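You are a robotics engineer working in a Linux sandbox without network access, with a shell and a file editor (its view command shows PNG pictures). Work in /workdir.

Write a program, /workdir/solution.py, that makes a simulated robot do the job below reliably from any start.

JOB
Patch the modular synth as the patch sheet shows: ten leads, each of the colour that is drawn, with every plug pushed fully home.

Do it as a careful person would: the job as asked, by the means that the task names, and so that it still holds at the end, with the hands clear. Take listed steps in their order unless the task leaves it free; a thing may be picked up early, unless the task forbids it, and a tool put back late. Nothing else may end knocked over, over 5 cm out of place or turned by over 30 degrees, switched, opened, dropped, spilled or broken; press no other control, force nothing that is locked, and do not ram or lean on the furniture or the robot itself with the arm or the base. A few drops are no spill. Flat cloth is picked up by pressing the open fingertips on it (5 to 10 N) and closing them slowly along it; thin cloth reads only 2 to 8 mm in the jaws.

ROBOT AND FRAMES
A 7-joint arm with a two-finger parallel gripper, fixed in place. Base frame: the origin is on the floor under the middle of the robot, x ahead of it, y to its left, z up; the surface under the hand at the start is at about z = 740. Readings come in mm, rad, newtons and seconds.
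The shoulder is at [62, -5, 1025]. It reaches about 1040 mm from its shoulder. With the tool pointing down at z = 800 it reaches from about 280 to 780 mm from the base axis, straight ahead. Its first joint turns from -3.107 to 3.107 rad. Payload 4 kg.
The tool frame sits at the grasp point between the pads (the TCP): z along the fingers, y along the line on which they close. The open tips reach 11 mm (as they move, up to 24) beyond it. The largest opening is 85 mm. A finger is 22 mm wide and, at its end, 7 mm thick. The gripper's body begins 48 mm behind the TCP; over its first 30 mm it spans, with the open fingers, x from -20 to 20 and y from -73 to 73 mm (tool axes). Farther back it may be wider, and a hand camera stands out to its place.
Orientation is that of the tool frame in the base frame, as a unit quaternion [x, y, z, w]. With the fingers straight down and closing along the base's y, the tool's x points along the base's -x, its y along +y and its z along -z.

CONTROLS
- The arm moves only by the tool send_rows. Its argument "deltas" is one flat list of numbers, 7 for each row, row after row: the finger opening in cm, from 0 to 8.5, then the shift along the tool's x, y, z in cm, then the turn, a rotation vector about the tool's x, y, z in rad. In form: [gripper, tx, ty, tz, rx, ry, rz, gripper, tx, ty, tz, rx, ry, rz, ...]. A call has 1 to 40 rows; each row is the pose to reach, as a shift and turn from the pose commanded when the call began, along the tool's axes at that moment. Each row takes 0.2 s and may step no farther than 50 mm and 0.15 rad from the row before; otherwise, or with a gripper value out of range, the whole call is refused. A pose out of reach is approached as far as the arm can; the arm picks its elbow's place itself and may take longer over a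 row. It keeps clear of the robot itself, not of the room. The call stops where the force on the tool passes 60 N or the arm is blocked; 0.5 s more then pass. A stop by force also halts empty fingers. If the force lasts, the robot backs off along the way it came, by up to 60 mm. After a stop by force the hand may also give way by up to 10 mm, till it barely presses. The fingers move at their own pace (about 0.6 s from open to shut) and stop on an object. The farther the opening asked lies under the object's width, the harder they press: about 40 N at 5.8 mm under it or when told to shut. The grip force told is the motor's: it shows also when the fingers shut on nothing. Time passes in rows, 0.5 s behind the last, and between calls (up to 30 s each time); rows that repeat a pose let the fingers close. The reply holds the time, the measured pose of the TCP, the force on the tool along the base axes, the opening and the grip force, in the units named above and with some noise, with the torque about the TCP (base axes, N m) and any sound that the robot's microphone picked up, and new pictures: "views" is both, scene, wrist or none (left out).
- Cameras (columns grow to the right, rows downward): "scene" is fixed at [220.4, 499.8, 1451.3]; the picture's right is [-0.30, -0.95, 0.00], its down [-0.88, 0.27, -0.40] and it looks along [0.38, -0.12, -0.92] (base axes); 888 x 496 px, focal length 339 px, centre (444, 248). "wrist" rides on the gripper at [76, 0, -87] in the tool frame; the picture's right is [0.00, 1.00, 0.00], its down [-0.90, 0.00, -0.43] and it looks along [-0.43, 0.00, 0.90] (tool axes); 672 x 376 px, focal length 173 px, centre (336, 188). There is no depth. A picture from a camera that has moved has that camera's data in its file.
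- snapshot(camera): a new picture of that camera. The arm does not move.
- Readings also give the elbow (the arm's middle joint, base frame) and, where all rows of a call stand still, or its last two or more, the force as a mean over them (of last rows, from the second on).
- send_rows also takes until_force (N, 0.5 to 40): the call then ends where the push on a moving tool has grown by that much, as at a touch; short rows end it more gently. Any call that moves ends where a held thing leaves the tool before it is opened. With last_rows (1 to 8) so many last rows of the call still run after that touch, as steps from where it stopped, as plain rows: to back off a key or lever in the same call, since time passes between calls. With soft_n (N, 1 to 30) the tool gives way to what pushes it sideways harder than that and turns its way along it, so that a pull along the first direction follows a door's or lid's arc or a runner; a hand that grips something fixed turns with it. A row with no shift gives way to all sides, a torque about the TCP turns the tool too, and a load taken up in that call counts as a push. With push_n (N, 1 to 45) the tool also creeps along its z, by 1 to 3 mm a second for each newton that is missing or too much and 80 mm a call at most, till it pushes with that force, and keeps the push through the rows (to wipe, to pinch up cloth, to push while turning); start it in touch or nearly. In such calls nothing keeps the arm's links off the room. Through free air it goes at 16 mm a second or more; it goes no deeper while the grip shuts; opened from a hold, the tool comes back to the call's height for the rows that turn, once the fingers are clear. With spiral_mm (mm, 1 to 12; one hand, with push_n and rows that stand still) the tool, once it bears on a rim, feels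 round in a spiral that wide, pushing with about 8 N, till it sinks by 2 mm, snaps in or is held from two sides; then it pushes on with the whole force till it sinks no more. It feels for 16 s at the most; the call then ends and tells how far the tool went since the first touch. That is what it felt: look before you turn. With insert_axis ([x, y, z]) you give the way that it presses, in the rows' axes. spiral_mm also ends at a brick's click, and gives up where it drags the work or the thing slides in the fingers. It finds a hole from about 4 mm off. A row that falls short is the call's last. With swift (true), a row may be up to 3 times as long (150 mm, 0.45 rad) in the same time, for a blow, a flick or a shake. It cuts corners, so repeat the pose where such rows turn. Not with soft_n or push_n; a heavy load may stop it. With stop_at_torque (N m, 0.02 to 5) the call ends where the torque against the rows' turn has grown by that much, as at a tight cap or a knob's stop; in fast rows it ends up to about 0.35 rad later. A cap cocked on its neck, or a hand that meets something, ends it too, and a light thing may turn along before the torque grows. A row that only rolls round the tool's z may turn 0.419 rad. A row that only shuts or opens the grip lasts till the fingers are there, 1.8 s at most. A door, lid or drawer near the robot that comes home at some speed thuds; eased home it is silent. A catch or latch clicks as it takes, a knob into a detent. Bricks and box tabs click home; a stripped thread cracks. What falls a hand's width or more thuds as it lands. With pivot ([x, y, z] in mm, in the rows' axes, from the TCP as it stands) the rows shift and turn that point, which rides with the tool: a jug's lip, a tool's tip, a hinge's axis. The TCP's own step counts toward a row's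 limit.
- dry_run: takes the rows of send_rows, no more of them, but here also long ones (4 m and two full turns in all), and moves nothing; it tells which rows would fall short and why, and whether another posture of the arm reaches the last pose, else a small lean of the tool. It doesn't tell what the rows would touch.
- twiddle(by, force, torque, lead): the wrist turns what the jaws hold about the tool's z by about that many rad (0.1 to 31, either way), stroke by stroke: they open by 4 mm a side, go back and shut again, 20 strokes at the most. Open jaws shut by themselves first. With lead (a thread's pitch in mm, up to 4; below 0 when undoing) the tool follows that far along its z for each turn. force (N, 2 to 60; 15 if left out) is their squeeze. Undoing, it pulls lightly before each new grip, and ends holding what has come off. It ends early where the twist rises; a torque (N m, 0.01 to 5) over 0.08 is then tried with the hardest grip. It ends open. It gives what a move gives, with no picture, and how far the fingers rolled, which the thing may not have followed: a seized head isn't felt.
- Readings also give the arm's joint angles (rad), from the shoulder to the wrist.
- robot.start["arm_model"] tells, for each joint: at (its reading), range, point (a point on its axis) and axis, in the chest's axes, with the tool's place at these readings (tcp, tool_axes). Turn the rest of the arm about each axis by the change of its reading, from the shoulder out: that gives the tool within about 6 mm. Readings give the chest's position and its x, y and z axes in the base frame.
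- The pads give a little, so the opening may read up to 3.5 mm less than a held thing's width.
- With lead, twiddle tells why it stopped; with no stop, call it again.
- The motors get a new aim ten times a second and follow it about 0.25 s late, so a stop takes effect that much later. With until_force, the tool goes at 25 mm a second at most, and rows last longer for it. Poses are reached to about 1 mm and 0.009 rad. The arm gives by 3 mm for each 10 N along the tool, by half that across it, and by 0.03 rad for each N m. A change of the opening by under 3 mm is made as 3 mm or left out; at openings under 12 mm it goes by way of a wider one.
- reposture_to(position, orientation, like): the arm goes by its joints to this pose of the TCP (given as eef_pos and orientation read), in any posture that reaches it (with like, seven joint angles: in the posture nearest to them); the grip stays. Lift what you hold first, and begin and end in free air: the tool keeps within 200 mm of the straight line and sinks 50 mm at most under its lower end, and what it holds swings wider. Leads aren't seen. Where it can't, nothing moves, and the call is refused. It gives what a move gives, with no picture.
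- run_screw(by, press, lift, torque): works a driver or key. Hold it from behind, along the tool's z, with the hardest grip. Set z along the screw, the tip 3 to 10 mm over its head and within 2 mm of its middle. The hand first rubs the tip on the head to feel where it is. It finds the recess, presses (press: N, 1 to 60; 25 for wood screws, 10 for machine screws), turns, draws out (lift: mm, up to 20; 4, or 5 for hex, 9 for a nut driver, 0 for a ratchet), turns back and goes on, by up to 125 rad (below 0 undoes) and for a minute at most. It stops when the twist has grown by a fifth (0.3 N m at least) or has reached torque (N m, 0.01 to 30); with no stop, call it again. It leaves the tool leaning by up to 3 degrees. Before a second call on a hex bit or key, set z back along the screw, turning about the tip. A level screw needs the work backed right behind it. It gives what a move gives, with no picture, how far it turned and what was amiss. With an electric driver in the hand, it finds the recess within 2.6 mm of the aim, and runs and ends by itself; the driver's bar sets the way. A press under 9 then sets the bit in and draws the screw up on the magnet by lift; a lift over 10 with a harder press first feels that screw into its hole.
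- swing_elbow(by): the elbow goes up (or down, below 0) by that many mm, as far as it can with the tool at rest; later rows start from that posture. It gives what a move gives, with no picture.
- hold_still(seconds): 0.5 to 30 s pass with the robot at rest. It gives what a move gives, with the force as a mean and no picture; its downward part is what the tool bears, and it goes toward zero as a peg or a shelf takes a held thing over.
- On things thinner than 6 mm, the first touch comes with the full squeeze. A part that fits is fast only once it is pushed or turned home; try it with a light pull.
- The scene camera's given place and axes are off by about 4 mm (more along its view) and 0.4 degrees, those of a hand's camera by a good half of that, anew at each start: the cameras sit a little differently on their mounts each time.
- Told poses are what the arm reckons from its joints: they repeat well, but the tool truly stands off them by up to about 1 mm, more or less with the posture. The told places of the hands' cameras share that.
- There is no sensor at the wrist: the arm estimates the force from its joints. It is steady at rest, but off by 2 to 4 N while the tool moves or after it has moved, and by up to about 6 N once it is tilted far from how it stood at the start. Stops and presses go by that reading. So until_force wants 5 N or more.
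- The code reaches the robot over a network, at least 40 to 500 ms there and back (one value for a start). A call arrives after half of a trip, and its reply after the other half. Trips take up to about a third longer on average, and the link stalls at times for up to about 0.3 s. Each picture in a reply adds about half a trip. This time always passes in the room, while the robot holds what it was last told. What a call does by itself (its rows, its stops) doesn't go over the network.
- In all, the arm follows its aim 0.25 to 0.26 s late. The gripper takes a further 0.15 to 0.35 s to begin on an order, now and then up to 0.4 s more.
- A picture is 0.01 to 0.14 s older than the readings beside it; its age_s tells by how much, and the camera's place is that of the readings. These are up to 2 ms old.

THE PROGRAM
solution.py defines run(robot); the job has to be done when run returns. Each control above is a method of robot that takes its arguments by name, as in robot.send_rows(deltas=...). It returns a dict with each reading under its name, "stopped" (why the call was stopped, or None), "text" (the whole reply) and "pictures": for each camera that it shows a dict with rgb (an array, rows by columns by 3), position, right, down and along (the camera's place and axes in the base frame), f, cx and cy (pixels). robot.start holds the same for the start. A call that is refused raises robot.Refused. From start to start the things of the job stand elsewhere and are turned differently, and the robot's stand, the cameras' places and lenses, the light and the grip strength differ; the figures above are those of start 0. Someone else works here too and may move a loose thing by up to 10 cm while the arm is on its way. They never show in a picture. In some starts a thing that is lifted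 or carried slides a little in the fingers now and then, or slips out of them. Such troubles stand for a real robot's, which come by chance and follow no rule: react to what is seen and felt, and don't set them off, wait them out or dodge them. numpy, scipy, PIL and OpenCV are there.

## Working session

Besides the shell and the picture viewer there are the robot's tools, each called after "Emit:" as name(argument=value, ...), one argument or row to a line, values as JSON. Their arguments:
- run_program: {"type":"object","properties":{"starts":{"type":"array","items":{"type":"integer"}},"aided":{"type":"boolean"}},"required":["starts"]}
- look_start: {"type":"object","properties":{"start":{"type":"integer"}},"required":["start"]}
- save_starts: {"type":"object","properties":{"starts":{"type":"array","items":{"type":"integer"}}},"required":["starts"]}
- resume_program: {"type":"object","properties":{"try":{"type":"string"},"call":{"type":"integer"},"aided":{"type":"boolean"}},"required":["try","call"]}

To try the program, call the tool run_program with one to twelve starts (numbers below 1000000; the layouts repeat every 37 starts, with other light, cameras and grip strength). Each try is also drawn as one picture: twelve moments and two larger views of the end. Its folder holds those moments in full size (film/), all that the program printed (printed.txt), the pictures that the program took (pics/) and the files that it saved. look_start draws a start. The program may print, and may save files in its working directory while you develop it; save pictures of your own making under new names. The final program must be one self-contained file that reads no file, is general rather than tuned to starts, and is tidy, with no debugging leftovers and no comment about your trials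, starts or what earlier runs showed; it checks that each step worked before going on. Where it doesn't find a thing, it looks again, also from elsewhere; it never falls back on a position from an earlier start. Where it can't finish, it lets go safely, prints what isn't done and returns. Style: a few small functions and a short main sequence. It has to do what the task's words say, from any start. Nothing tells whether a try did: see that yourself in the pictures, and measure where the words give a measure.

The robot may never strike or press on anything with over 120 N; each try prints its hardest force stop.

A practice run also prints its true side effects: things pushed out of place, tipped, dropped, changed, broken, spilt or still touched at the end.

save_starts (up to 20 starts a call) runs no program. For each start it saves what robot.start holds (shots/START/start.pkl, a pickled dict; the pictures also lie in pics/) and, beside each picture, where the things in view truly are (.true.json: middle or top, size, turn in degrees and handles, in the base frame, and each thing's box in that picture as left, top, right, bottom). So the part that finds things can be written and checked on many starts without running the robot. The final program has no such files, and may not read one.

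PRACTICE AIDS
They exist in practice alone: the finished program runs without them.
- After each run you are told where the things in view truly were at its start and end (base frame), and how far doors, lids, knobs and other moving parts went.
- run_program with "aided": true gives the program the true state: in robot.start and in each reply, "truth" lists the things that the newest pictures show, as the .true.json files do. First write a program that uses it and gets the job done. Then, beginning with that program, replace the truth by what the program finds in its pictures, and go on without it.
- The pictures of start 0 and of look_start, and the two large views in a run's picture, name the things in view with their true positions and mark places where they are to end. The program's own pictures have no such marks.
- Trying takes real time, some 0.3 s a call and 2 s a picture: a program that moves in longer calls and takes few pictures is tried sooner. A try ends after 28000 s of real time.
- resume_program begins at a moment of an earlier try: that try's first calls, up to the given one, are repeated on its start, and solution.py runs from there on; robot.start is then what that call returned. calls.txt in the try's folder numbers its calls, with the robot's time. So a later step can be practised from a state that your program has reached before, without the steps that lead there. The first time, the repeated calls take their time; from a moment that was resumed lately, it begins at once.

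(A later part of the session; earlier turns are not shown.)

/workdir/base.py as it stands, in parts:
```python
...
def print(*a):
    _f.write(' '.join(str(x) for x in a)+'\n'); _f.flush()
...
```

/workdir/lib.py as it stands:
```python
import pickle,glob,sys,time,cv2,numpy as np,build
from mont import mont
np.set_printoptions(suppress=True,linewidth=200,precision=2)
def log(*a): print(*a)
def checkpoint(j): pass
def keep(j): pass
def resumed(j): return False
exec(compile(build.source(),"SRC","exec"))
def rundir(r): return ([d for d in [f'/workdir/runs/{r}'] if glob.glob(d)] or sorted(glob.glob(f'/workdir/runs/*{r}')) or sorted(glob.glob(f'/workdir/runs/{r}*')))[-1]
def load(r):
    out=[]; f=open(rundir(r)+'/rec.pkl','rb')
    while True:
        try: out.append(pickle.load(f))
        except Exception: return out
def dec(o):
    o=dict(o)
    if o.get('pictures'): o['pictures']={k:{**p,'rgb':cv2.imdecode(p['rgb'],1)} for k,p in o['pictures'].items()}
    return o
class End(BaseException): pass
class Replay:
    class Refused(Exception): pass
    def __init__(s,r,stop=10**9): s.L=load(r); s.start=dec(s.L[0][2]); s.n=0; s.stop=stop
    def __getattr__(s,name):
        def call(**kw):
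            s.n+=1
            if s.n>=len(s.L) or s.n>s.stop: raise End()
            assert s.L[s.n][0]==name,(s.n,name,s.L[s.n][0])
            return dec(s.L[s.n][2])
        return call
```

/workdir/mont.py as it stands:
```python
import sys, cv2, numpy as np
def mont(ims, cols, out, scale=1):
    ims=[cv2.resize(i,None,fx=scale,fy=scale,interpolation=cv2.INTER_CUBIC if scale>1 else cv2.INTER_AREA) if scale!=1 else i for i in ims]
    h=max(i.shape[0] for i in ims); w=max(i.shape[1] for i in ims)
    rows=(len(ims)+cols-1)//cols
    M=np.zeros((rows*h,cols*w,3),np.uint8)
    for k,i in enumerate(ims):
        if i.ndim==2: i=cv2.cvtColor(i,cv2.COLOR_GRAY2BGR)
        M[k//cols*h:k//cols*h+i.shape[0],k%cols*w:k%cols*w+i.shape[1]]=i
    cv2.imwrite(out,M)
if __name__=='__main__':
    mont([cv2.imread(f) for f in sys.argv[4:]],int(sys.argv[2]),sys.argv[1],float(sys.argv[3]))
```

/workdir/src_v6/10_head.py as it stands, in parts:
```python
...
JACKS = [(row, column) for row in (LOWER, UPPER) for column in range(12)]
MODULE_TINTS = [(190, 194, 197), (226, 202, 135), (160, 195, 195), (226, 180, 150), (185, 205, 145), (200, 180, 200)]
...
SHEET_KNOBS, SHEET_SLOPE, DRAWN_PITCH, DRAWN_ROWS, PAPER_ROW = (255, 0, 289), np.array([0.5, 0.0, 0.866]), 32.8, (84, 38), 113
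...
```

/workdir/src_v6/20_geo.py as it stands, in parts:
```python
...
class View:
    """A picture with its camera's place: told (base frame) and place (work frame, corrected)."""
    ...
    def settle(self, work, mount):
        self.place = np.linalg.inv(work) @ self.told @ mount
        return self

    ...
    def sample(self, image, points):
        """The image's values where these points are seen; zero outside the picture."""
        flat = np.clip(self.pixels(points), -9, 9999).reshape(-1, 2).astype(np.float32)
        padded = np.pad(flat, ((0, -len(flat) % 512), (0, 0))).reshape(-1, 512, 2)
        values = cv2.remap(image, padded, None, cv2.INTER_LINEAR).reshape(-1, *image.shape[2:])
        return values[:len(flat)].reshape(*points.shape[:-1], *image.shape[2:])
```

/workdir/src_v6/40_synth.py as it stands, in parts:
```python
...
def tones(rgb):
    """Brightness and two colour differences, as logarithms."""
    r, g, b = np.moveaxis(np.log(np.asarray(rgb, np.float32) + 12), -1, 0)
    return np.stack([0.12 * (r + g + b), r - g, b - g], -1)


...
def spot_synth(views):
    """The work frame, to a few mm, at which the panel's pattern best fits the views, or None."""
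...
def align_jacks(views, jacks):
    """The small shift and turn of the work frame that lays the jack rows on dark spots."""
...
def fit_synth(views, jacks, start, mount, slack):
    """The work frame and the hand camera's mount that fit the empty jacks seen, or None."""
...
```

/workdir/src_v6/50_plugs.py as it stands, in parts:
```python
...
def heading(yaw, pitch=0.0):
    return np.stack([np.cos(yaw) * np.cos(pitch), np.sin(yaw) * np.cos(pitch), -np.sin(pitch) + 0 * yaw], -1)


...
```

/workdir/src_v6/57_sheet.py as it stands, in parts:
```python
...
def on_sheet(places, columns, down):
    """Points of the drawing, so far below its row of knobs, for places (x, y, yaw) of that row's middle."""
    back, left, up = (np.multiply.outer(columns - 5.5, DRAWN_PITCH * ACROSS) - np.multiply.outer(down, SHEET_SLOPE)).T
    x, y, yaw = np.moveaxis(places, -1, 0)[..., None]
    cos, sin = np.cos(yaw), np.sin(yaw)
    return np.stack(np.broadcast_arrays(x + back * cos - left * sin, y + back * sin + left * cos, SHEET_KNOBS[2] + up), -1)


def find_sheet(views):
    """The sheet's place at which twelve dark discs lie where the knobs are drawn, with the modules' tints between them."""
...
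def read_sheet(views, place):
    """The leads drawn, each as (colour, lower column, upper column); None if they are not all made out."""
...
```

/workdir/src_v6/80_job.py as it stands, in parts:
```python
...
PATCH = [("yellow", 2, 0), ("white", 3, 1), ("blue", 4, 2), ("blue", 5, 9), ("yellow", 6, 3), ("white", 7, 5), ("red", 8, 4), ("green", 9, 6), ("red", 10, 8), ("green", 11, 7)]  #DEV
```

```bash
cd /workdir && cat src/80_job.py; cat build.py; cat r.sh fn.sh rp.py sub.py
```

```text
# ---------------------------------------------------------------- the job

class Job:
    """What is known of the patch and its leads: the jacks filled, and the latest views of the table."""

    def __init__(self, arm, patch):
        self.arm, self.patch, self.lanes = arm, patch, list(LANES)
        self.colours = {jack: colour for colour, lower, upper in patch for jack in ((LOWER, lower), (UPPER, upper))}
        self.mates = {jack: mate for _, lower, upper in patch for jack, mate in itertools.permutations([(LOWER, lower), (UPPER, upper)])}
        self.filled, self.views, self.cords, self.tether = set(), [], {}, None

    def look_round(self):
        arm = self.arm
        for roll, tilt in WRIGGLES:
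            with contextlib.suppress(Trouble):
                straighten(arm)
                self.views = look_from(arm, [pose_deg(x, y, HIGH, 0, 8) for x, y in LOOKOUTS[::1 if arm.pose[1] > -90 else -1]])
                if self.views:
                    arm.wary = False
                    return
            log("WRIGGLE")  #DEV
            wriggle(arm, roll, tilt)
        raise Trouble("the hand does not come free to survey the table")

    def follow_synth(self):
        """Moves the work frame along if the synth has been shifted."""
        arm, empty = self.arm, sorted(set(JACKS) - self.filled)
        frames = fit_synth(self.views, empty, arm.work, arm.mount, 0.01)
        rough = None if frames else spot_synth(self.views)
        if rough is not None:
            log("RELOCATE")  #DEV
            rough = rough @ align_jacks([view.settle(rough, arm.mount) for view in self.views], empty)
            frames = fit_synth(self.views, empty, rough, arm.mount, 0.01)
        ends = np.outer((-1, 1), 165 * ACROSS)
        if frames and np.abs(apply(frames[0], ends) - apply(arm.work, ends)).max() > 1.5:
            log("SHIFTED", (apply(frames[0], ends) - apply(arm.work, ends)).ravel())  #DEV
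            arm.work = frames[0]
        self.views = [view.settle(arm.work, arm.mount) for view in self.views]

    def survey(self):
        """Looks along the whole table, checks that the plugs are still in their jacks and maps the cords in the air."""
        arm = self.arm
        self.look_round()
        self.follow_synth()
        doubts = sorted(((emptiness(self.views, jack, self.colours[jack]), jack) for jack in self.filled), reverse=True)
        if doubts and (doubts[0][0] > 0.3 or arm.heard("pop")): log("EMPTY", [(round(d, 2), j) for d, j in doubts[:3]])  #DEV
        self.filled -= {jack for k, (doubt, jack) in enumerate(doubts) if doubt > (0 if k < arm.heard("pop") else 0.85)}
        arm.sounds.clear()
        lengths = {jack: LEAD_LENGTH // (1 + (self.mates[jack] in self.filled)) for jack in self.filled}
        self.cords = {jack: trace_cord(self.views, self.colours[jack], jack_at(jack, (24, 30)), lengths[jack]) for jack in lengths}
        arm.cords = obstacles([point for cord in self.cords.values() for point in cord])
        arm.plugs = obstacles([jack_at(jack, out) for jack in self.filled for out in (8, 22)])
        keep(self)  #DEV

    def loose(self, colour):
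        """The best candidates for the plugs of a colour that are in no jack."""
        plugs = [plug for plug in find_plugs(self.views, colour) if plug[1] < 380 and -300 < plug[0] < 170]
        log("loose", colour, *[p[[0, 1, 2, 3, 5]].round(2) for p in plugs])  #DEV
        count = sum(self.colours[jack] == colour for jack in self.colours if jack not in self.filled)
        return [plug for plug in plugs[:count] if plug[5] > 0.55 * plugs[0][5]]

    def other_end(self, mate):
        """Where the lead from a filled jack can be taken: its loose plug, or else the last part of its cord.

        A cord that comes back to its jack may have been traced either way round.
        """
        def failures(cord):
            return sum(np.linalg.norm(cord[-20:] - place, axis=1).min() < 15 for place in self.arm.shunned)

        own, colour = self.cords[mate], self.colours[mate]
        self.arm.cords = obstacles([point for cord in self.cords.values() for point in (cord[:-22] if cord is own else cord)])
        ways = [own, own[::-1]] if np.linalg.norm(own[-1] - own[0]) < 45 else [own]
        log("end", own[-1])  #DEV
        return plug_of(self.views, colour, own, self.loose(colour)) + stretches(min(ways, key=failures))

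    def park(self, colour, plugs):
        """Carries a lead to a free lane on the right."""
        arm = self.arm
        pick(arm, colour, plugs, self.views)
        for lane in self.lanes:
            path = plan_ferry(arm, arm.held, lane)
            if path:
                log("lane", lane)  #DEV
                self.lanes.remove(lane)
                return put_down(arm, path)
        raise Trouble("no way to a lane")

    def plug_in(self, jack, urge):
        """Puts a plug into the jack, or lays it down so that it can be taken as the jack needs it."""
        arm, colour, mate = self.arm, self.colours[jack], self.mates[jack]
        plugs = self.other_end(mate) if mate in self.filled else self.loose(colour)
        self.tether = np.r_[jack_at(mate, 30), TAUT_SPAN] if mate in self.filled else None
        plug = pick(arm, colour, plugs, self.views, urge + 12 * (mate in self.filled), self.tether)
        if not plug[5]:
            self.tether[3] -= 70
        if not (fit_for_jack(arm) and check_hold(arm, colour) and fit_for_jack(arm)):
            log("regrasp", arm.held[0], arm.width)  #DEV
            twins = [unit((other - plug)[:2]) for other in plugs if other[5] and 10 < np.linalg.norm((other - plug)[:2]) < 80]
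            return put_down(arm, plan_laying(arm, self.views, self.tether, twins))
        turn, path = plan_carry(arm, arm.held, jack, self.tether)
        arm.go(*path, step=30)
        grip = turn, tip_of(arm.held)
        push_home(arm, grip, jack, feel_for_jack(arm, grip, jack))
        self.filled.add(jack)
        draw_off(arm)

    def let_go(self):
        """Gets the hand empty after a step that went wrong."""
        arm = self.arm
        with contextlib.suppress(Trouble):
            if arm.held and arm.pose[2] > 50 and synth_gap(apply(arm.hand, (0, 0, 20))) < 40:
                arm.go(shifted(arm.pose, 30 * NORMAL))
            if arm.held and arm.width > (8 if arm.wary else 1.2):
                put_down(arm, plan_laying(arm, self.views, self.tether))
        arm.grip(OPEN)
        arm.held = None

    def attempt(self, step, *arguments):
        """Tries a step, and then looks at what has come of it."""
        log("STEP", *((self.colours[arguments[0]], arguments[0]) if step == self.plug_in else (arguments[0], (2, len(self.lanes)))), self.arm.q); checkpoint(self)  #DEV
        try:
            step(*arguments)
        except Trouble as trouble:
            log("TROUBLE", trouble)  #DEV
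            self.let_go()
        self.survey()

    def clear_the_way(self):
        """Parks the leads that would come to lie under finished ones: the last needed first, so that it lies lowest."""
        for colour, _, _ in self.patch[::-1] * 2:
            first = min(lower for other, lower, _ in self.patch if other == colour)
            limit = jack_at((LOWER, first))[1] + (20 if first == self.patch[0][1] else -70)
            plugs = self.loose(colour) if self.lanes and not self.filled else []
            if any(plug[1] > limit for plug in plugs):
                self.attempt(self.park, colour, [plug for plug in plugs if plug[1] > limit])

    def missing(self):
        """The jacks still to fill, lead by lead from the left; an upper jack waits for the lead in the jack below it."""
        turns = {jack: (max(jack[1], self.mates[jack][1] if jack[0] == UPPER else 0), jack[0], jack[1]) for jack in self.colours}
        return sorted(set(turns) - self.filled, key=turns.get)

    def fill_jacks(self):
        urges = {jack: list(URGES) for jack in self.colours}
        while self.missing():
            jack = self.missing()[0]
            if not urges[jack]:
                raise Trouble("too many tries at one jack")
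            self.attempt(self.plug_in, jack, urges[jack].pop(0))


def run(robot):
    arm, job = Arm(robot), None
    try:
        if _RES: job = Job(arm, PATCH); resumed(job); return job.fill_jacks()  #DEV
        locate_synth(arm)
        job = Job(arm, read_patch(arm))
        if job.patch != PATCH: log("TROUBLE", "WRONG PATCH", job.patch)  #DEV
        job.survey()
        job.clear_the_way()
        job.fill_jacks()
        log("DONE")  #DEV
    except (Trouble, robot.Refused) as trouble:
        log("TROUBLE", "final", trouble)  #DEV
        if job:
            job.let_go()
        print(f"Not done ({trouble}); jacks (row, column) still empty: {job.missing() if job else 'all'}")
PATCH = [("yellow", 2, 0), ("white", 3, 1), ("blue", 4, 2), ("blue", 5, 9), ("yellow", 6, 3), ("white", 7, 5), ("red", 8, 4), ("green", 9, 6), ("red", 10, 8), ("green", 11, 7)]  #DEV
import os,sys,glob,re
def source(dev=True,main=None):
    fs=sorted(glob.glob('/workdir/src/*.py'))
    s=''.join(open(f).read() for f in fs)
    if not dev:
        return ''.join(l for l in s.splitlines(True) if '#DEV' not in l)
    s+='\n'+(open(main).read() if main else '')
    return s
if __name__=='__main__':
    if sys.argv[1]=='final': s=source(False)
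    else: s=f'_RESUME={os.environ.get("RESUME")!r}\n'+open('dev_head.py').read()+source(True,sys.argv[2] if len(sys.argv)>2 else None)+'\n_run=run\ndef run(robot):\n    import traceback\n    try: _run(Rec(robot))\n    except Exception: log(traceback.format_exc()); print("CRASH")\n'
    compile(s,'s','exec'); open('solution.py','w').write(s)
python3 /workdir/rep.py $1 -v | tr '\n' ' ' | sed "s/ \?\(0[0-9][0-9]_\)/\n\n\1/g; s/ p([^)]*)/ p/g; s/   */ /g; s/ g0,48,0,[0-4]\([. ]\)/ \1/g; s/ \. p / /g"; echo
f () 
{ 
    awk -v a=$2 -v b=$3 '{n=substr($1,2)+0; if(n>=a&&n<=b)print}' runs/$1/dbg.txt | cut -c1-${4:-230}
}
from cordlib import *
import re,lib
class Fake:
    class Refused(Exception): pass
    def __init__(s,st): s.start=st
    def dry_run(s,deltas): return {}
def at(run,state):
    """arm and job at a STEP; dry runs always pass"""
    L=load(run); st=pickle.load(open(f'runs/{run}/state_{state}.pkl','rb')); arm=Arm(Fake({**st[0],**L[0][2]}))
    arm.__dict__.update(st[1]); k=max(i for i in range(state+1) if L[i][0]!='dry_run'); arm.read(L[k][2])
    arm.wary=False; job=Job(arm,PATCH); job.__dict__.update(st[2]); job.filled=set(job.filled)
    cs=[i for i in range(state+1) if L[i][2].get('pictures')][-6:]
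    job.views=[v for v in views_of(run,cs,f'runs/{run}/state_{state}.pkl') if v.place[2,3]>270]
    m=re.search(rf'\[{state} .*STEP (\w+) \((\d), (\d+)\)',open(f'runs/{run}/dbg.txt').read())
    return arm,job,m[1],(int(m[2]),int(m[3]))
def replay(run,state):
    """the same, on a robot that repeats the recorded replies"""
    arm,job,c,j=at(run,state); L=load(run)
    class R(Fake):
        n=state
        def __getattr__(s,name):
            def call(**kw):
                R.n+=1
                while L[R.n][0]=='dry_run': R.n+=1
                assert L[R.n][0]==name,(R.n,name,L[R.n][0]); return dec(L[R.n][2])
            return call
    arm.robot=R(None); return arm,job,c,j
def why(arm,poses):
    balls, radii = carried(poses, HAND_BALLS[:, :3]), HAND_BALLS[:, 3]
    g=room_gap(arm,balls)-radii; p=arm.plugs.query(balls, distance_upper_bound=70)[0]-radii-PLUG_RADIUS
    return f'room {g.min():.1f} {HAND_BALLS[g.min(0).argmin()]} plugs {p.min():.1f} {HAND_BALLS[p.min(0).argmin()]} cramp {cramp(arm,poses):.1f} brush {brushing(arm,poses):.0f}'
def pretend(arm,plug,path):
    """moves the model arm along the path and lets it hold the plug"""
    q=arm.q[None]
    for p in between([arm.pose,*path,path[-3]]): q=arm.joints.towards(q,arm.work@matrix(p[None]))[0]
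    to=np.linalg.inv(matrix(path[-1])); ax=unit((to[:3,:3]@heading(*plug[3:5]))*(1,0,1)); arm.held=(apply(to,plug[:3])*(1,0,1),ax)
    arm.q=q[0]; arm.aim=arm.told=arm.work@matrix(path[-3]); arm.yaw=path[-3][3]
def D(p): return np.r_[p[:3],np.degrees(p[3:])].round()
def think(run,state,urge):
    arm,job,col,jack=at(run,state); mate=job.mates[jack]; t=time.time()
    c=job.other_end(mate) if mate in job.filled else job.loose(col)
    try:
        (plug,op),path=plan_grasp(arm,c,job.views,urge,np.r_[jack_at(mate,30),250] if mate in job.filled else None)
        print(run,state,col,jack,'urge',urge,'plug',plug,op,'grasp',D(path[-1]),'from',D(path[-3])[:3],why(arm,path[-3:]),round(time.time()-t))
        pretend(arm,plug,path); tether=np.r_[jack_at(mate,30),250 if plug[5] else 180] if mate in job.filled else None; t=time.time()
        if arm.held[1][0]>0 and arm.held[1][2]>0.55 and plug[5] and arm.held[0][2]<30:
            grip,path=plan_carry(arm,arm.held,jack,tether); print('   carry',*[D(p) for p in path],why(arm,between([arm.pose,*path])),round(time.time()-t))
        else: print('   lay',D(plan_laying(arm,job.views,tether)[-1]),round(time.time()-t))
    except Trouble as e: print(run,state,'TROUBLE',e)
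def sub(f,a,b,cnt=1):
    import glob
    f=glob.glob(f'/workdir/src/{f}*')[0]
    s=open(f).read(); assert a in s,(f,a); open(f,'w').write(s.replace(a,b,cnt))
def cut(f,a,b,new):
    import glob
    f=glob.glob(f'/workdir/src/{f}*')[0]
    s=open(f).read(); i=s.index(a); j=s.index(b,i) if b else len(s); open(f,'w').write(s[:i]+new+s[j:])
```

```bash
cd /workdir && ls shots | tr '\n' ' '; echo; cat dev_head.py; cat cordlib.py | head -40; python3 - <<'E'
import pickle,glob,numpy as np
np.set_printoptions(precision=2,suppress=True,linewidth=200)
from cordlib import *
seen=set()
for d in sorted(glob.glob('runs/0[12]*_*')):
    try:
        L=load(d.split('/')[1])
    except Exception as e: continue
    n=d.split('_')[-1]
    if n in seen: continue
    seen.add(n)
    r=L[0][2]
    print(d,np.array(r['joint angles']),np.array(r['eef_pos']).round(),np.array(r['elbow']).round())
E
```

```text
0 1 10 11 12 13 14 15 16 17 18 19 2 20 21 22 23 24 3 4 5 6 7 8 9 
import pickle as _pk, time as _time, os as _os
import numpy as _np, cv2 as _cv
_np.set_printoptions(suppress=True, linewidth=200, precision=2)
_f = open('dbg.txt', 'w'); _n = [0, 0.]; _t0 = _time.time()
def log(*a):
    _f.write(f'[{_n[0]} {_n[1]:.0f}s {_time.time()-_t0:.0f}r] ' + ' '.join(str(x) for x in a) + '\n'); _f.flush()
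_RES = _pk.load(open(_RESUME, 'rb')) if _RESUME else None
def _plain(o): return {k: v for k, v in o.__dict__.items() if k not in ('robot', 'joints', 'arm', 'reply', 'views')}
def checkpoint(job):
    _pk.dump(({k: v for k, v in job.arm.robot.start.items() if k in ('arm_model', 'chest position')}, _plain(job.arm), _plain(job)), open(f'state_{_n[0]}.pkl', 'wb'))
def keep(job):
    _pk.dump((job.cords, job.arm.work, job.arm.mount, job.arm.grey), open(f'cords_{_n[0]}.pkl', 'wb'))
def resumed(job):
    if _RES:
        job.arm.__dict__.update(_RES[1]); job.__dict__.update(_RES[2]); job.survey()
    return bool(_RES)
class Rec:
    def __init__(s, robot):
        s.r = robot; s.Refused = robot.Refused; s.start = {**(_RES[0] if _RES else {}), **robot.start}; s.f = open('rec.pkl', 'wb'); s.put('start', {}, robot.start)
    def put(s, name, kw, o):
        o = dict(o)
        if o.get('pictures'):
            o['pictures'] = {k: {**p, 'rgb': _cv.imencode('.png', p['rgb'])[1]} for k, p in o['pictures'].items()}
        _pk.dump((name, kw, o), s.f); s.f.flush(); _n[1] = o.get('clock', _n[1])
    def __getattr__(s, name):
        def call(**kw):
            o = getattr(s.r, name)(**kw); _n[0] += 1; s.put(name, kw, o); return o
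        return call
from lib import *
import lib
def views_of(run,calls,state):
    st=pickle.load(open(state,'rb'))[1]; L=load(run); out=[]
    for c in calls:
        v=View(dec(L[c][2])['pictures']['wrist']).settle(st['work'],st['mount']); v.grey=st['grey']; out.append(v)
    return out
BGR=dict(red=(0,0,230),yellow=(0,190,230),green=(0,160,0),blue=(230,80,0),white=(255,255,255))
def plot(cords,extra=(),s=1.0):
    top=np.full((int(380*s),int(700*s),3),110,np.uint8); side=np.full((int(380*s),int(260*s),3),110,np.uint8)
    T=lambda p:(int((350-p[1])*s),int((80-p[0])*s)); S=lambda p:(int((10+p[2])*s),int((80-p[0])*s))
    for x in range(-300,80,50): cv2.line(top,T((x,350,0)),T((x,-350,0)),(125,)*3); cv2.line(side,S((x,0,0)),S((x,0,250)),(125,)*3); cv2.putText(top,str(x),T((x,350,0)),0,.35,(0,0,0))
    for y in range(-300,350,100): cv2.line(top,T((80,y,0)),T((-300,y,0)),(125,)*3); cv2.putText(top,str(y),T((-295,y,0)),0,.35,(0,0,0))
    for z in range(0,250,50): cv2.line(side,S((80,0,z)),S((-300,0,z)),(125,)*3); cv2.putText(side,str(z),S((-295,0,z)),0,.35,(0,0,0))
    for j in JACKS: cv2.circle(top,T(jack_at(j)),2,(0,0,0)); cv2.circle(side,S(jack_at(j)),2,(0,0,0))
    for c,P in cords.items():
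        for p in P: cv2.circle(top,T(p),1,BGR[c],-1); cv2.circle(side,S(p),1,BGR[c],-1)
    for p in extra: cv2.circle(top,T(p),3,(255,0,255)); cv2.circle(side,S(p),3,(255,0,255))
    return np.hstack([top,np.zeros((top.shape[0],4,3),np.uint8),side])
runs/010_start0 [ 0.34  0.24 -0.3   1.36  0.07  1.55  2.51] [ 404.  220. 1120.] [ 154.   28. 1434.]
runs/012_start1 [-0.56  0.42 -1.15  1.5   0.38  1.47  2.55] [ 452.   83. 1072.] [ 196.  -97. 1411.]
runs/013_start3 [ 1.56  0.14 -0.02  1.46  0.    1.54  1.56] [  55.  372. 1123.] [  66.   58. 1442.]
runs/016_start8 [ 0.35  0.3  -0.38  1.52  0.11  1.34  2.41] [ 400.  246. 1047.] [ 176.   36. 1428.]
runs/018_start10 [ 0.8   0.27  0.01  1.4  -0.    1.48  2.35] [ 358.  303. 1091.] [ 142.   76. 1430.]
runs/018_start12 [-0.12  0.36 -0.82  1.6   0.27  1.3   2.4 ] [ 422.  183. 1029.] [ 201.  -25. 1421.]
runs/019_start23 [ 1.45  0.13 -0.03  1.54  0.01  1.48  1.66] [  92.  365. 1103.] [  72.   52. 1442.]
runs/019_start4 [ 0.4   0.03 -0.2   1.58  0.01  1.53  2.55] [ 330.  180. 1124.] [  73.   -0. 1445.]
runs/020_start2 [ 0.65  0.27 -0.13  1.56  0.04  1.32  2.36] [ 363.  283. 1043.] [ 152.   63. 1431.]
runs/020_start5 [ 0.74  0.26 -0.1   1.49  0.03  1.39  2.3 ] [ 344.  304. 1066.] [ 144.   69. 1431.]
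runs/020_start6 [ 1.09  0.28  0.02  1.38 -0.01  1.48  2.07] [ 264.  377. 1091.] [ 119.  100. 1429.]
runs/020_start7 [1.37 0.11 0.   1.56 0.   1.46 1.77] [ 132.  353. 1100.] [  75.   45. 1443.]
runs/021_start11 [-0.62  0.56 -1.3   1.35  0.54  1.62  2.53] [ 486.   50. 1094.] [ 231. -135. 1385.]
runs/021_start13 [ 1.32  0.27 -0.78  1.47  0.19  1.48  1.04] [ -70.  370. 1094.] [  94.  102. 1432.]
runs/021_start14 [ 0.2   0.4   0.56  1.43 -0.21  1.38 -2.77] [ 514.  -77. 1042.] [ 223.   27. 1412.]
runs/021_start15 [-0.53  0.41 -1.18  1.37  0.38  1.6   2.54] [ 450.   92. 1116.] [ 195.  -90. 1413.]
runs/021_start16 [-0.58  0.42 -1.14  1.5   0.38  1.46  2.57] [ 453.   75. 1072.] [ 193.  -98. 1412.]
runs/021_start17 [-0.5   0.41 -1.14  1.46  0.37  1.51  2.51] [ 448.  106. 1087.] [ 198.  -85. 1413.]
runs/021_start18 [-0.61  0.24  0.17  1.47 -0.04  1.43 -2.37] [ 368. -276. 1080.] [ 141.  -63. 1433.]
runs/021_start19 [-0.3   0.24  0.5   1.35 -0.11  1.58 -2.35] [ 383. -254. 1126.] [ 156.  -36. 1433.]
runs/021_start20 [ 1.55  0.36 -0.02  1.41  0.01  1.37  1.57] [  60.  456. 1047.] [  68.  148. 1419.]
runs/021_start9 [ 1.22  0.23 -0.01  1.49  0.    1.42  1.91] [ 196.  385. 1078.] [  99.   90. 1434.]
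runs/022_start21 [ 1.46  0.24 -0.48  1.62  0.11  1.32  1.19] [ -44.  374. 1047.] [  77.   94. 1435.]
runs/022_start22 [-0.12  0.34 -0.8   1.58  0.25  1.32  2.43] [ 424.  180. 1038.] [ 196.  -24. 1422.]
runs/022_start24 [ 0.31  0.43 -0.37  1.36  0.15  1.38  2.46] [ 463.  246. 1041.] [ 226.   47. 1409.]
runs/022_start37 [ 0.65  0.46 -0.07  1.28  0.03  1.4   2.42] [ 441.  316. 1040.] [ 212.  108. 1402.]
runs/022_start38 [-0.34  0.46  0.48  1.21 -0.2   1.52 -2.36] [ 463. -285. 1074.] [ 236.  -68. 1401.]
runs/022_start40 [0.87 0.27 0.   1.54 0.   1.33 2.28] [ 331.  320. 1044.] [ 138.   83. 1430.]
runs/022_start42 [-0.24  0.47  0.54  1.31 -0.24  1.43 -2.37] [ 475. -264. 1042.] [ 247.  -53. 1398.]
runs/022_start43 [ 2.13 -0.72  1.44  1.57  0.71  1.66  2.48] [ 458.  -28. 1069.] [ 214. -224. 1347.]
runs/022_start47 [1.56 0.13 0.   1.47 0.   1.54 1.59] [  65.  370. 1123.] [  66.   56. 1442.]
runs/022_start54 [ 1.56  0.14 -0.03  1.52  0.01  1.48  1.55] [  54.  373. 1104.] [  66.   60. 1441.]
runs/022_start56 [ 0.06  0.25  0.58  1.48 -0.14  1.45 -2.62] [ 442. -149. 1085.] [ 167.   -0. 1432.]
runs/022_start57 [ 1.42  0.12 -0.02  1.52  0.    1.5   1.7 ] [ 106.  361. 1112.] [  73.   49. 1443.]
```

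```bash
cd /workdir && . ./fn.sh; ls runs | grep 022; f $(ls runs | grep 022 | grep 43) 0 60 | head -30; f $(ls runs | grep 022 | grep 21$) 0 60 | head
```

```text
022_start21
022_start22
022_start24
022_start37
022_start38
022_start40
022_start42
022_start43
022_start47
022_start54
022_start56
022_start57
[0 0s 0r] swing 215 [ 2.13 -0.72  1.44  1.57  0.71  1.66  2.48]
[5 8s 8r] swing 112 [ 2.92 -0.46  2.09  1.57  0.4   1.35  1.64]
[7 12s 11r] short None [-180.2   -68.56  274.7     1.52   -0.      0.  ] [-130.      0.    260.      1.31    0.      0.  ] [-0.96 -1.57 -0.5 ]
[7 12s 11r] TROUBLE final the hand was held up on its way
[13 19s 21r] short stopped in row 7: the arm was blocked (arm near th [-66.16  54.72 170.1   -0.32   0.01   0.33] [-40.   120.   160.    -0.7    0.     0.52] [ 0.94  1.31 -1.2 ]
[13 19s 21r] TROUBLE final the hand was held up on its way
```

```bash
cd /workdir && cat lib.py | head -40; cat > t60.py <<'E'
from cordlib import *
import glob,os
def sheetviews(run):
    L=load(run); cs=[i for i in range(min(40,len(L))) if L[i][0]=='send_rows' and L[i][2].get('pictures')]
    st=sorted(glob.glob(f'runs/{run}/state_*.pkl'),key=lambda s:int(s.split('_')[-1][:-4]))
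    if st:
        a=pickle.load(open(st[0],'rb'))[1]; work,mount=a['work'],a['mount']
        vs=[View(dec(L[c][2])['pictures']['wrist']).settle(work,mount) for c in cs]
    else:
        pics=[View(dec(L[i][2])['pictures'][k]) for i in range(6) if L[i][0]=='snapshot' for k in L[i][2]['pictures']]
        work=spot_synth(pics); vs=[View(dec(L[c][2])['pictures']['wrist']).settle(work,np.eye(4)) for c in cs]
        fr=fit_synth(vs[:6],JACKS,work@align_jacks(vs[:6],JACKS),np.eye(4),1.0)
        vs=[v.settle(*fr) for v in vs]
    return [v for v in vs if v.place[2,3]>380 and v.place[0,3]>60][:3]
if __name__=='__main__':
  out={}
  for d in sorted(glob.glob('runs/02[012]_*')):
    run=d.split('/')[1]
    try: vs=sheetviews(run)
    except Exception as e: print(run,e); continue
    if vs: out[run]=vs
  pickle.dump(out,open('sheetviews.pkl','wb')); print(len(out),[len(v) for v in out.values()])
E
python3 build.py dev; python3 t60.py
```

```text
import pickle,glob,sys,time,cv2,numpy as np,build
from mont import mont
np.set_printoptions(suppress=True,linewidth=200,precision=2)
def log(*a): print(*a)
def checkpoint(j): pass
def keep(j): pass
def resumed(j): return False
exec(compile(build.source(),"SRC","exec"))
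def rundir(r): return ([d for d in [f'/workdir/runs/{r}'] if glob.glob(d)] or sorted(glob.glob(f'/workdir/runs/*{r}')) or sorted(glob.glob(f'/workdir/runs/{r}*')))[-1]
def load(r):
    out=[]; f=open(rundir(r)+'/rec.pkl','rb')
    while True:
        try: out.append(pickle.load(f))
        except Exception: return out
def dec(o):
    o=dict(o)
    if o.get('pictures'): o['pictures']={k:{**p,'rgb':cv2.imdecode(p['rgb'],1)} for k,p in o['pictures'].items()}
    return o
class End(BaseException): pass
class Replay:
    class Refused(Exception): pass
    def __init__(s,r,stop=10**9): s.L=load(r); s.start=dec(s.L[0][2]); s.n=0; s.stop=stop
    def __getattr__(s,name):
        def call(**kw):
            s.n+=1
            if s.n>=len(s.L) or s.n>s.stop: raise End()
            assert s.L[s.n][0]==name,(s.n,name,s.L[s.n][0])
            return dec(s.L[s.n][2])
        return call
fit [ 0.56  0.05  0.09  0.    0.86 -0.08 -1.92  0.    0.    0.  ] 88 0.12
fit [-0.33 -2.05 -0.07  0.01  0.8   1.62 -2.29 -0.    0.    0.  ] 97 0.08
022_start43 'int' object has no attribute 'max'
30 [3, 3, 3, 3, 3, 3, 3, 3, 3, 3, 3, 3, 3, 3, 3, 3, 3, 3, 3, 3, 3, 3, 3, 3, 3, 3, 3, 3, 3, 3]
```

```bash
cd /workdir && cat > t61.py <<'E'
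from cordlib import *
import lib
lib.log=lambda *a:None
SV=pickle.load(open('sheetviews.pkl','rb'))
columns, tints = np.arange(12), tones(MODULE_TINTS)[:, 1:]
for run,views in SV.items():
    p=find_sheet(views)
    images = [cv2.GaussianBlur(tones(view.rgb), (0, 0), 4) for view in views]
    def parts(places):
        a=b=c=0
        for view, image in zip(views, images):
            discs, gaps = (view.sample(image, on_sheet(places, columns + shift, 0)) for shift in (0, 0.5))
            hues = gaps[:, ::2, 1:] - gaps[:, ::2, 1:].mean(1, keepdims=True)
            a=a+np.clip(gaps - discs, 0, 0.5)[:, :-1, 0].mean(1); b=b+(hues * (tints - tints.mean(0))).sum((1, 2))
        return a,b
    P=np.array([p+np.r_[k*DRAWN_PITCH*heading(p[2]+np.pi/2)[:2],0] for k in (-1,0,1)])
    print(run,p,*parts(P),[ (lambda r:None if r is None else r==PATCH)(read_sheet(views,q)) for q in P])
E
python3 t61.py
```

```text
020_start10 [253.4  -31.27   0.01] [0.88 0.92 0.91] [0.1 0.5 0.1] [None, True, None]
020_start12 [245.59 -12.28  -0.03] [0.87 0.89 0.87] [0.11 0.59 0.09] [None, True, None]
020_start2 [248.39  -1.73   0.01] [0.9  0.9  0.91] [0.09 0.58 0.1 ] [None, True, None]
020_start4 [254.17   6.84  -0.04] [0.92 0.92 0.92] [0.09 0.59 0.1 ] [None, True, None]
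020_start5 [265.23   5.26  -0.02] [0.94 0.94 0.92] [0.08 0.59 0.1 ] [None, True, None]
020_start6 [259.07   7.38   0.02] [0.91 0.91 0.92] [0.09 0.59 0.09] [None, True, None]
020_start7 [275.6  -17.53   0.03] [0.91 0.91 0.9 ] [0.09 0.59 0.09] [None, True, None]
020_start8 [271.42  27.6    0.01] [0.9 0.9 0.9] [0.09 0.58 0.1 ] [None, True, None]
021_start10 [253.09 -31.55   0.01] [0.89 0.92 0.91] [0.1  0.45 0.09] [None, True, None]
021_start11 [267.53 -14.46   0.03] [0.91 0.92 0.9 ] [0.09 0.58 0.09] [None, True, None]
021_start13 [270.92 -33.21  -0.08] [0.9  0.93 0.91] [0.11 0.59 0.09] [None, True, None]
021_start14 [277.17 -34.93  -0.02] [0.87 0.88 0.87] [0.09 0.58 0.09] [None, True, None]
021_start15 [252.84  -3.36  -0.04] [0.88 0.88 0.86] [0.1  0.59 0.09] [None, True, None]
021_start16 [262.28  -8.28   0.06] [0.92 0.92 0.91] [0.1  0.58 0.09] [None, True, None]
021_start17 [283.71  17.29   0.04] [0.95 0.94 0.95] [0.09 0.59 0.1 ] [None, True, None]
021_start18 [259.85  -4.59   0.04] [0.91 0.92 0.91] [0.09 0.58 0.09] [None, True, None]
021_start19 [257.49   8.83   0.04] [0.89 0.89 0.9 ] [0.09 0.58 0.1 ] [None, True, None]
021_start20 [264.97   1.5    0.1 ] [0.91 0.91 0.91] [0.09 0.57 0.09] [None, True, None]
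021_start5 [265.17   5.05  -0.02] [0.93 0.93 0.91] [0.08 0.59 0.09] [None, True, None]
021_start9 [266.98  26.44   0.02] [0.89 0.89 0.85] [0.09 0.58 0.11] [None, True, None]
022_start22 [254.32  20.78   0.02] [0.91 0.91 0.92] [0.1  0.59 0.1 ] [None, True, None]
022_start24 [259.81 -15.86  -0.01] [0.91 0.92 0.9 ] [0.1  0.58 0.09] [None, True, None]
022_start37 [257.35 -12.21   0.02] [0.88 0.88 0.87] [0.08 0.58 0.1 ] [None, True, None]
022_start38 [256.46  23.47   0.1 ] [0.84 0.84 0.85] [0.09 0.58 0.1 ] [None, True, None]
022_start40 [277.11  44.54   0.05] [0.75 0.83 0.81] [-0.49  0.29  0.59] [None, None, True]
022_start42 [265.36   5.41  -0.02] [0.88 0.88 0.86] [0.09 0.58 0.09] [None, True, None]
022_start47 [253.27 -31.94   0.01] [0.86 0.89 0.88] [0.11 0.58 0.09] [None, True, None]
022_start54 [283.31  17.68   0.03] [0.91 0.91 0.89] [0.1  0.58 0.09] [None, True, None]
022_start56 [257.69   8.13   0.04] [0.88 0.88 0.87] [0.1  0.58 0.09] [None, True, None]
022_start57 [265.07   1.66   0.1 ] [0.89 0.9  0.9 ] [0.1  0.56 0.09] [None, True, None]
```

```bash
cd /workdir && cat show.py; sh r.sh 022 | cut -c1-1500 | head -40
```

```text
from lib import *
# show.py run cols scale items(12w,13s,...) ; item may be run/12w
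L={}; ims=[]
for it in sys.argv[4:]:
    r=sys.argv[1]
    if '/' in it: r,it=it.split('/')
    if r not in L: L[r]=load(r)
    it,*crop=it.split(':')
    pics=dec(L[r][int(it[:-1])][2]).get('pictures') or {}
    k='wrist' if it[-1]=='w' else 'scene'
    if k not in pics: continue
    im=pics[k]['rgb'][...,::-1].copy()
    if crop:
        c=list(map(int,crop[0].split(','))); im=cv2.resize(im[c[1]:c[3],c[0]:c[2]],None,fx=672/(c[2]-c[0]),fy=672/(c[2]-c[0]),interpolation=cv2.INTER_CUBIC)
    cv2.putText(im,r[4:]+' '+it,(5,18),0,.6,(255,0,255),2); ims.append(im)
mont(ims,int(sys.argv[2]),'v/a.png',float(sys.argv[3]))


022_start21 19s 21r 

022_start22 3083s 3758r 33:gP5 g0,12,0,0 63:rP4 g-180,12,0,1 92:gP3 g-170,11,0,1 124:yP2 g0,12,0,0 153:bP1 g0,12,0,0 183:yL2 g0,0,0,0 RG 210:yL2 p 255:yU0 g0,42,0,0. p p 295:wL3 g-10,48,0,0. p p 336:wU1 ... p 375:bL4 g10,42,0,3. p 410:bU2 g0,48,1,0. p p 450:bL5 g0,36,0,0. p 484:yL6 g0,36,0,0. p 517:yU3 553:wL7 g-170,22,0,0 RG 581:wL7 615:wU5 651:rL8 g-180,28,0,0 RG 681:rL8 g20,24,2,8 !695:the fingers closed to 0.0 mm, not on o! 706:rL8 g0,24,2,10 RG 734:rL8 g0,48,1,2. p 769:rU4 g0,12,5,4 !778:the fingers closed to 0.0 mm, not on o! 789:rU4 g10,36,47,10............................... !870:the pin did not find the jack! 891:rU4 g-10,36,8,22 !905:no way to the jack! 923:rU4 g0,12,1,3 RG 951:rU4 g0,36,8,17. p 987:gL9 g0,36,0,8. p 1020:gU6 g0,48,0,9. p p 1061:bU9 g0,48,149,11 !1074:the hand was held up on its way! 1091:bU9 !1098:no way to take the lead! 1109:bU9 !1115:the cord is not where it was! 1127:bU9 !1133:the cord is not where it was! 1144:bU9 !1151:the cord is not where it was! 1162:bU9 !1167:the cord is not where it was! 1178:bU9 !1183:the cord is not where it was! 1195:bU9 !1200:the cord is not where it was! 1211:bU9 !1217:the cord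 is not where it was! 1228:bU9 !1236:the cord is not where it was! 1248:bU9 !1258:the cord is not where it was! 1269:bU9 !1274:the cord is not where it was! 1285:bU9 !1293:the cord is not where it was! 1305:bU9 !1311:the cord is not where it was! 1323:bU9 !1330:the cord is not where it was! 1341:bU9 !1347:the cord is not where it was! !1359:fin

022_start24 2303s 3003r 36:gP5 g170,36,0,14 75:rP4 g0,12,0,4 108:gP3 g0,0,0,18 140:yP2 g0,0,0,1 170:bP1 g0,0,0,1 203:yL2 g0,-12,0,0 RG 232:yL2 265:yU0 g0,48,1,0. p 299:wL3 g0,-12,0,0 RG 330:wL3 368:wU1 403:bL4 g0,0,0,5 RG 432:bL4 g10,48,0,0. p 467:bU2 507:bL5 544:yL6 578:yU3 g0,48,0,8. p 616:wL7 g-180,11,0,0 RG 647:wL7 685:wU5 g0,42,1,0. p 722:rL8 g0,0,0,2 RG 752:rL8 g-10,48,0,0. p 787:rU4 821:gL9 858:gU6 897:bU9 g10,48,27,0... p p 942:rL10 979:rU8 g-10,48,0,0. p 1016:gL11 1052:gU7 g0,36,21,0.. p DONE

022_start37 2876s 3444r 36:gP5 g0,12,0,0 70:rP4 g-170,24,0,0 102:gP3 g0,-24,0,1 133:yP2 g0,12,0,0 163:bP1 g0,12,0,0 195:yL2 g0,0,0,0 RG 225:yL2 263:yU0 p 306:wL3 g20,-24,0,2 RG 335:wL3 375:wU1 410:bL4 g0,12,0,0 RG 441:bL4 481:bU2 p 523:bL5 g10,36,0,1. p 558:yL6 g10,42,0,0. p p 599:yU3 637:wL7 g-180,23,0,0 RG 668:wL7 g0,36,0,0. p 703:wU5 g0,36,7,0. p 740:rL8 g10,42,0,4. p 780:rU4 819:gL9 g0,12,0,2 RG 848:gL9 g0,12,0,2 RG 880:gL9 g0,36,0,6.. p 921:gU6 959:bU9 g10,36,7,0. p 998:rL10 g-180,-24,0,7 !1016:something is under the fingers! 1030:rL10 g0,36,0,1.... p p p p p !1089:the plug did not snap in! 1111:rL10 1145:rU8 g0,36,3,0. p 1185:gL11 g-10,48,0,0. p p 1227:gU7 DONE

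022_start38 2316s 2858r 36:gP5 g0,-12,0,1 69:rP4 g-180,13,0,2 99:gP3 g0,-24,0,4 130:yP2 g0,12,0,3 160:bP1 g-180,12,0,4 200:yL2 g0,-12,0,0 RG 229:yL2 267:yU0 303:wL3 g0,-12,0,0 RG 332:wL3 370:wU1 ........... p 425:bL4 g0,-12,0,1 RG 455:bL4 493:bU2 531:bL5 567:yL6 g-10,48,0,0. p 605:yU3 g0,48,0,6... p 645:wL7 g-180,1,0,0 RG 675:wL7 712:wU5 g0,36,3,9.. p p 753:rL8 g0,-12,0,0 RG 782:rL8 819:rU4 858:gL9 g10,48,0,4. p 893:gU6 931:bU9 g0,48,1,0. p 968:rL10 1006:rU8 g0,36,6,0. p 1043:gL11 g10,42,0,4. p 1080:gU7 DONE

022_start40 47s 56r 

022_start42 3262s 3696r 36:gP5 g-180,10,0,9 72:rP4 g-180,28,0,5 <85:thud> 103:gP3 g0,0,0,17 134:yP2 g0,12,0,25 !145:something is under the fingers! 158:bP2 g-180,12,0,3 195:yP1 g0,12,0,27 !205:something is under the fingers! 218:yP1 g0,12,0,27 !229:something is under the fingers! 242:yP1 g0,48,0,25 !256:something is under the fingers! 275:yL2 g0,12,0,26 !285:something is under the fingers! 298:yL2 g0,12,0,27 !313:something is under the fingers! 327:yL2 g0,48,0,25 !340:something is under the fingers! 355:yL2 g0,12,0,24 !369:something is under the fingers! 382:yL2 g0,12,0,24 !397:something is under the fingers! 411:yL2 g0,48,0,22 !424:something is under the fingers! 439:yL2 g0,-12,0,0 RG 469:yL2 507:yU0 543:wL3 g0,-12,0,0 RG 572:wL3 610:wU1 g0,48,1,0. p 646:bL4 g0,-24,0,1 RG 678:bL4 714:bU2 750:bL5 787:yL6 g0,12,0,18 !803:something is under the fingers! 811:yL6 g-20,12,0,1 RG 845:yL6 880:yU3 g0,36,49,6. p 917:wL7 g-170,13,0,0 RG 944:wL7 979:wU5 g0,36,6,0. p 1018:rL8 g0,-24,0,1 RG 1049:rL8 1087:rU4 1126:gL9 1162:gU6 1200:bU9 g10,12,5,0 RG 1231:bU9 g20,36,41,2. p 1268:rL10 g-180,-24,0,10 !1284:something is under the fingers! 1299:rL10 g-180,-24,0,11 !1316:something is under the fingers! 1331:rL10 g-180,-24,0,8 !1348:something is under the fingers!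 1363:rL10 g180,0,0,0 RG 1393:rL10 g-20,48,0,3. p 1430:rU8 1466:gL11 g0,12,0,2 RG 1496:gL11 g0,36,0,0. p 1532:gU7 g0,36,20,0.................... p p DONE

022_start43 12s 11r 

022_start47 2353s 2883r 34:gP5 g170,24,0,13 71:rP4 g-0,0,0,5 104:gP3 g0,-24,0,2 135:yP2 g0,12,0,0 167:bP1 g0,12,0,0 199:yL2 g0,0,0,0 RG 228:yL2 g0,42,0,0. p 263:yU0 p 305:wL3 g0,0,0,0 RG 334:wL3 g-0,48,0,0. p 372:wU1 407:bL4 g0,-12,0,5 RG 438:bL4 g-10,36,0,1. p 475:bU2 g0,48,0,5. p 512:bL5 548:yL6 g10,48,0,1. p 583:yU3 g0,48,0,9... p p 629:wL7 g0,0,0,0 RG 662:wL7 700:wU5 g0,48,0,5. p p 746:rL8 g-10,36,0,6. p 786:rU4 822:gL9 g0,48,0,13 !834:something is under the fingers! 847:gL9 g0,48,0,17. p 884:gU6 g10,48,0,0.. p 925:bU9 g0,36,0,0. p !951:the hand was held up on its way! 964:rL10 g-0,48,0,8. p 1002:rU8 1041:gL11 g10,48,0,4. p p 1085:gU7 .. p DONE

022_start54 2390s 2807r 34:gP5 g170,11,0,10 70:rP4 g-180,18,0,5 99:gP3 g0,0,0,18 130:yP2 g-0,12,0,1 160:bP1 g-180,12,0,3 197:yL2 g0,0,0,0 RG 226:yL2 266:yU0 303:wL3 g0,-12,0,0 RG 334:wL3 369:wU1 g10,42,0,0. p 407:bL4 g0,-12,0,2 RG 437:bL4 477:bU2 514:bL5 g10,48,0,1. p 551:yL6 584:yU3 g10,42,0,0... p p 629:wL7 g180,10,0,0 RG 659:wL7 g-10,48,0,0. p 699:wU5 g0,36,0,10. p 737:rL8 g0,0,0,0 RG 767:rL8 g10,36,0,4............ !808:the plug slipped or is held up! 829:rL8 864:rU4 g-10,36,2,1. p 902:gL9 g0,48,0,8 <918:thud, thud>. p p 942:gU6 g-180,7,0,0 RG 972:gU6 g-0,48,8,8. p p 1015:bU9 g0,36,4,0. p 1051:rL10 !1051:no plug is seen! 1065:rL10 !1065:no plug is seen! 1078:rL10 !1078:no plug is seen! 1091:rL10 !1091:no plug is seen! 1104:rL10 !1104:no plug is seen! 1117:rL10 !1117:no plug is seen! 1130:rL10 !1130:no plug is seen! 1143:rL10 !1143:no plug is seen! 1156:rL10 !1156:no plug is seen! 1169:rL10 !1169:no plug is seen! 1182:rL10 !1182:no plug is seen! 1195:rL10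 !1195:no plug is seen! 1208:rL10 !1208:no plug is seen! 1221:rL10 !1221:no plug is seen! 1234:rL10 !1234:no plug is seen! 1247:rL10 !1247:no plug is seen! !1260:final too many tries at one jack!

022_start56 2777s 3390r 37:gP5 g170,23,0,11 73:rP4 g-0,12,0,0 108:gP3 g0,-24,0,2 139:yP2 g0,0,0,0 171:bP1 g-180,8,0,0 210:yL2 g0,0,0,0 RG 240:yL2 275:yU0 g0,48,3,0 RG 306:yU0 342:wL3 g0,0,0,0 RG 373:wL3 g10,48,0,0. p 410:wU1 p 452:bL4 g-170,11,0,0 RG 485:bL4 g10,48,0,2. p 521:bU2 561:bL5 g10,12,0,11 !576:the fingers closed to 14.4 mm, not on ! 589:bL5 g10,48,0,15. p p 632:yL6 g0,12,0,0 RG 661:yL6 g-10,48,0,0. p 698:yU3 735:wL7 g-180,12,0,0 RG 767:wL7 g0,42,0,1. p 804:wU5 g0,0,9,0 !815:something is under the fingers! 828:wU5 g0,48,4,0. p 864:rL8 g10,48,0,1. p 900:rU4 939:gL9 980:gU6 g0,36,8,0. p 1016:bU9 g0,12,13,0 RG 1050:bU9 g-180,46,0,1 RG 1085:bU9 g10,36,19,0 RG 1118:bU9 g10,36,15,0 RG 1151:bU9 g0,36,18,0. p 1187:rL10 g0,12,0,0 RG 1218:rL10 g-20,48,0,3. p 1254:rU8 1288:gL11 g-0,48,0,3. p 1322:gU7 g0,36,47,1 RG 1357:gU7 g0,36,11,0. p DONE

022_start57 2596s 2926r 35:gP5 g0,0,0,2 69:rP4 g-180,13,0,0 100:gP3 g0,-12,0,17 131:yP2 g0,-12,0,9 162:bP1 g0,12,0,0 194:yL2 g-10,36,0,0. p 228:yU0 g0,48,1,0. p p 269:wL3 g0,0,0,0 RG 299:wL3 337:wU1 373:bL4 g0,-12,0,9 RG 403:bL4 g0,42,0,0. p 440:bU2 478:bL5 g0,36,0,2. p 513:yL6 g10,48,0,0. p 548:yU3 587:wL7 g0,-24,0,0 RG 617:wL7 g0,42,0,0. p 652:wU5 691:rL8 g10,36,0,6. p 725:rU4 761:gL9 g10,48,0,9. p 801:gU6 839:bU9 g10,48,3,0. p 875:rL10 g0,36,0,2. p p p p 926:rU8 g0,36,12,0. p p 968:gL11 g0,48,0,7. p 1003:gU7 DONE 
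```

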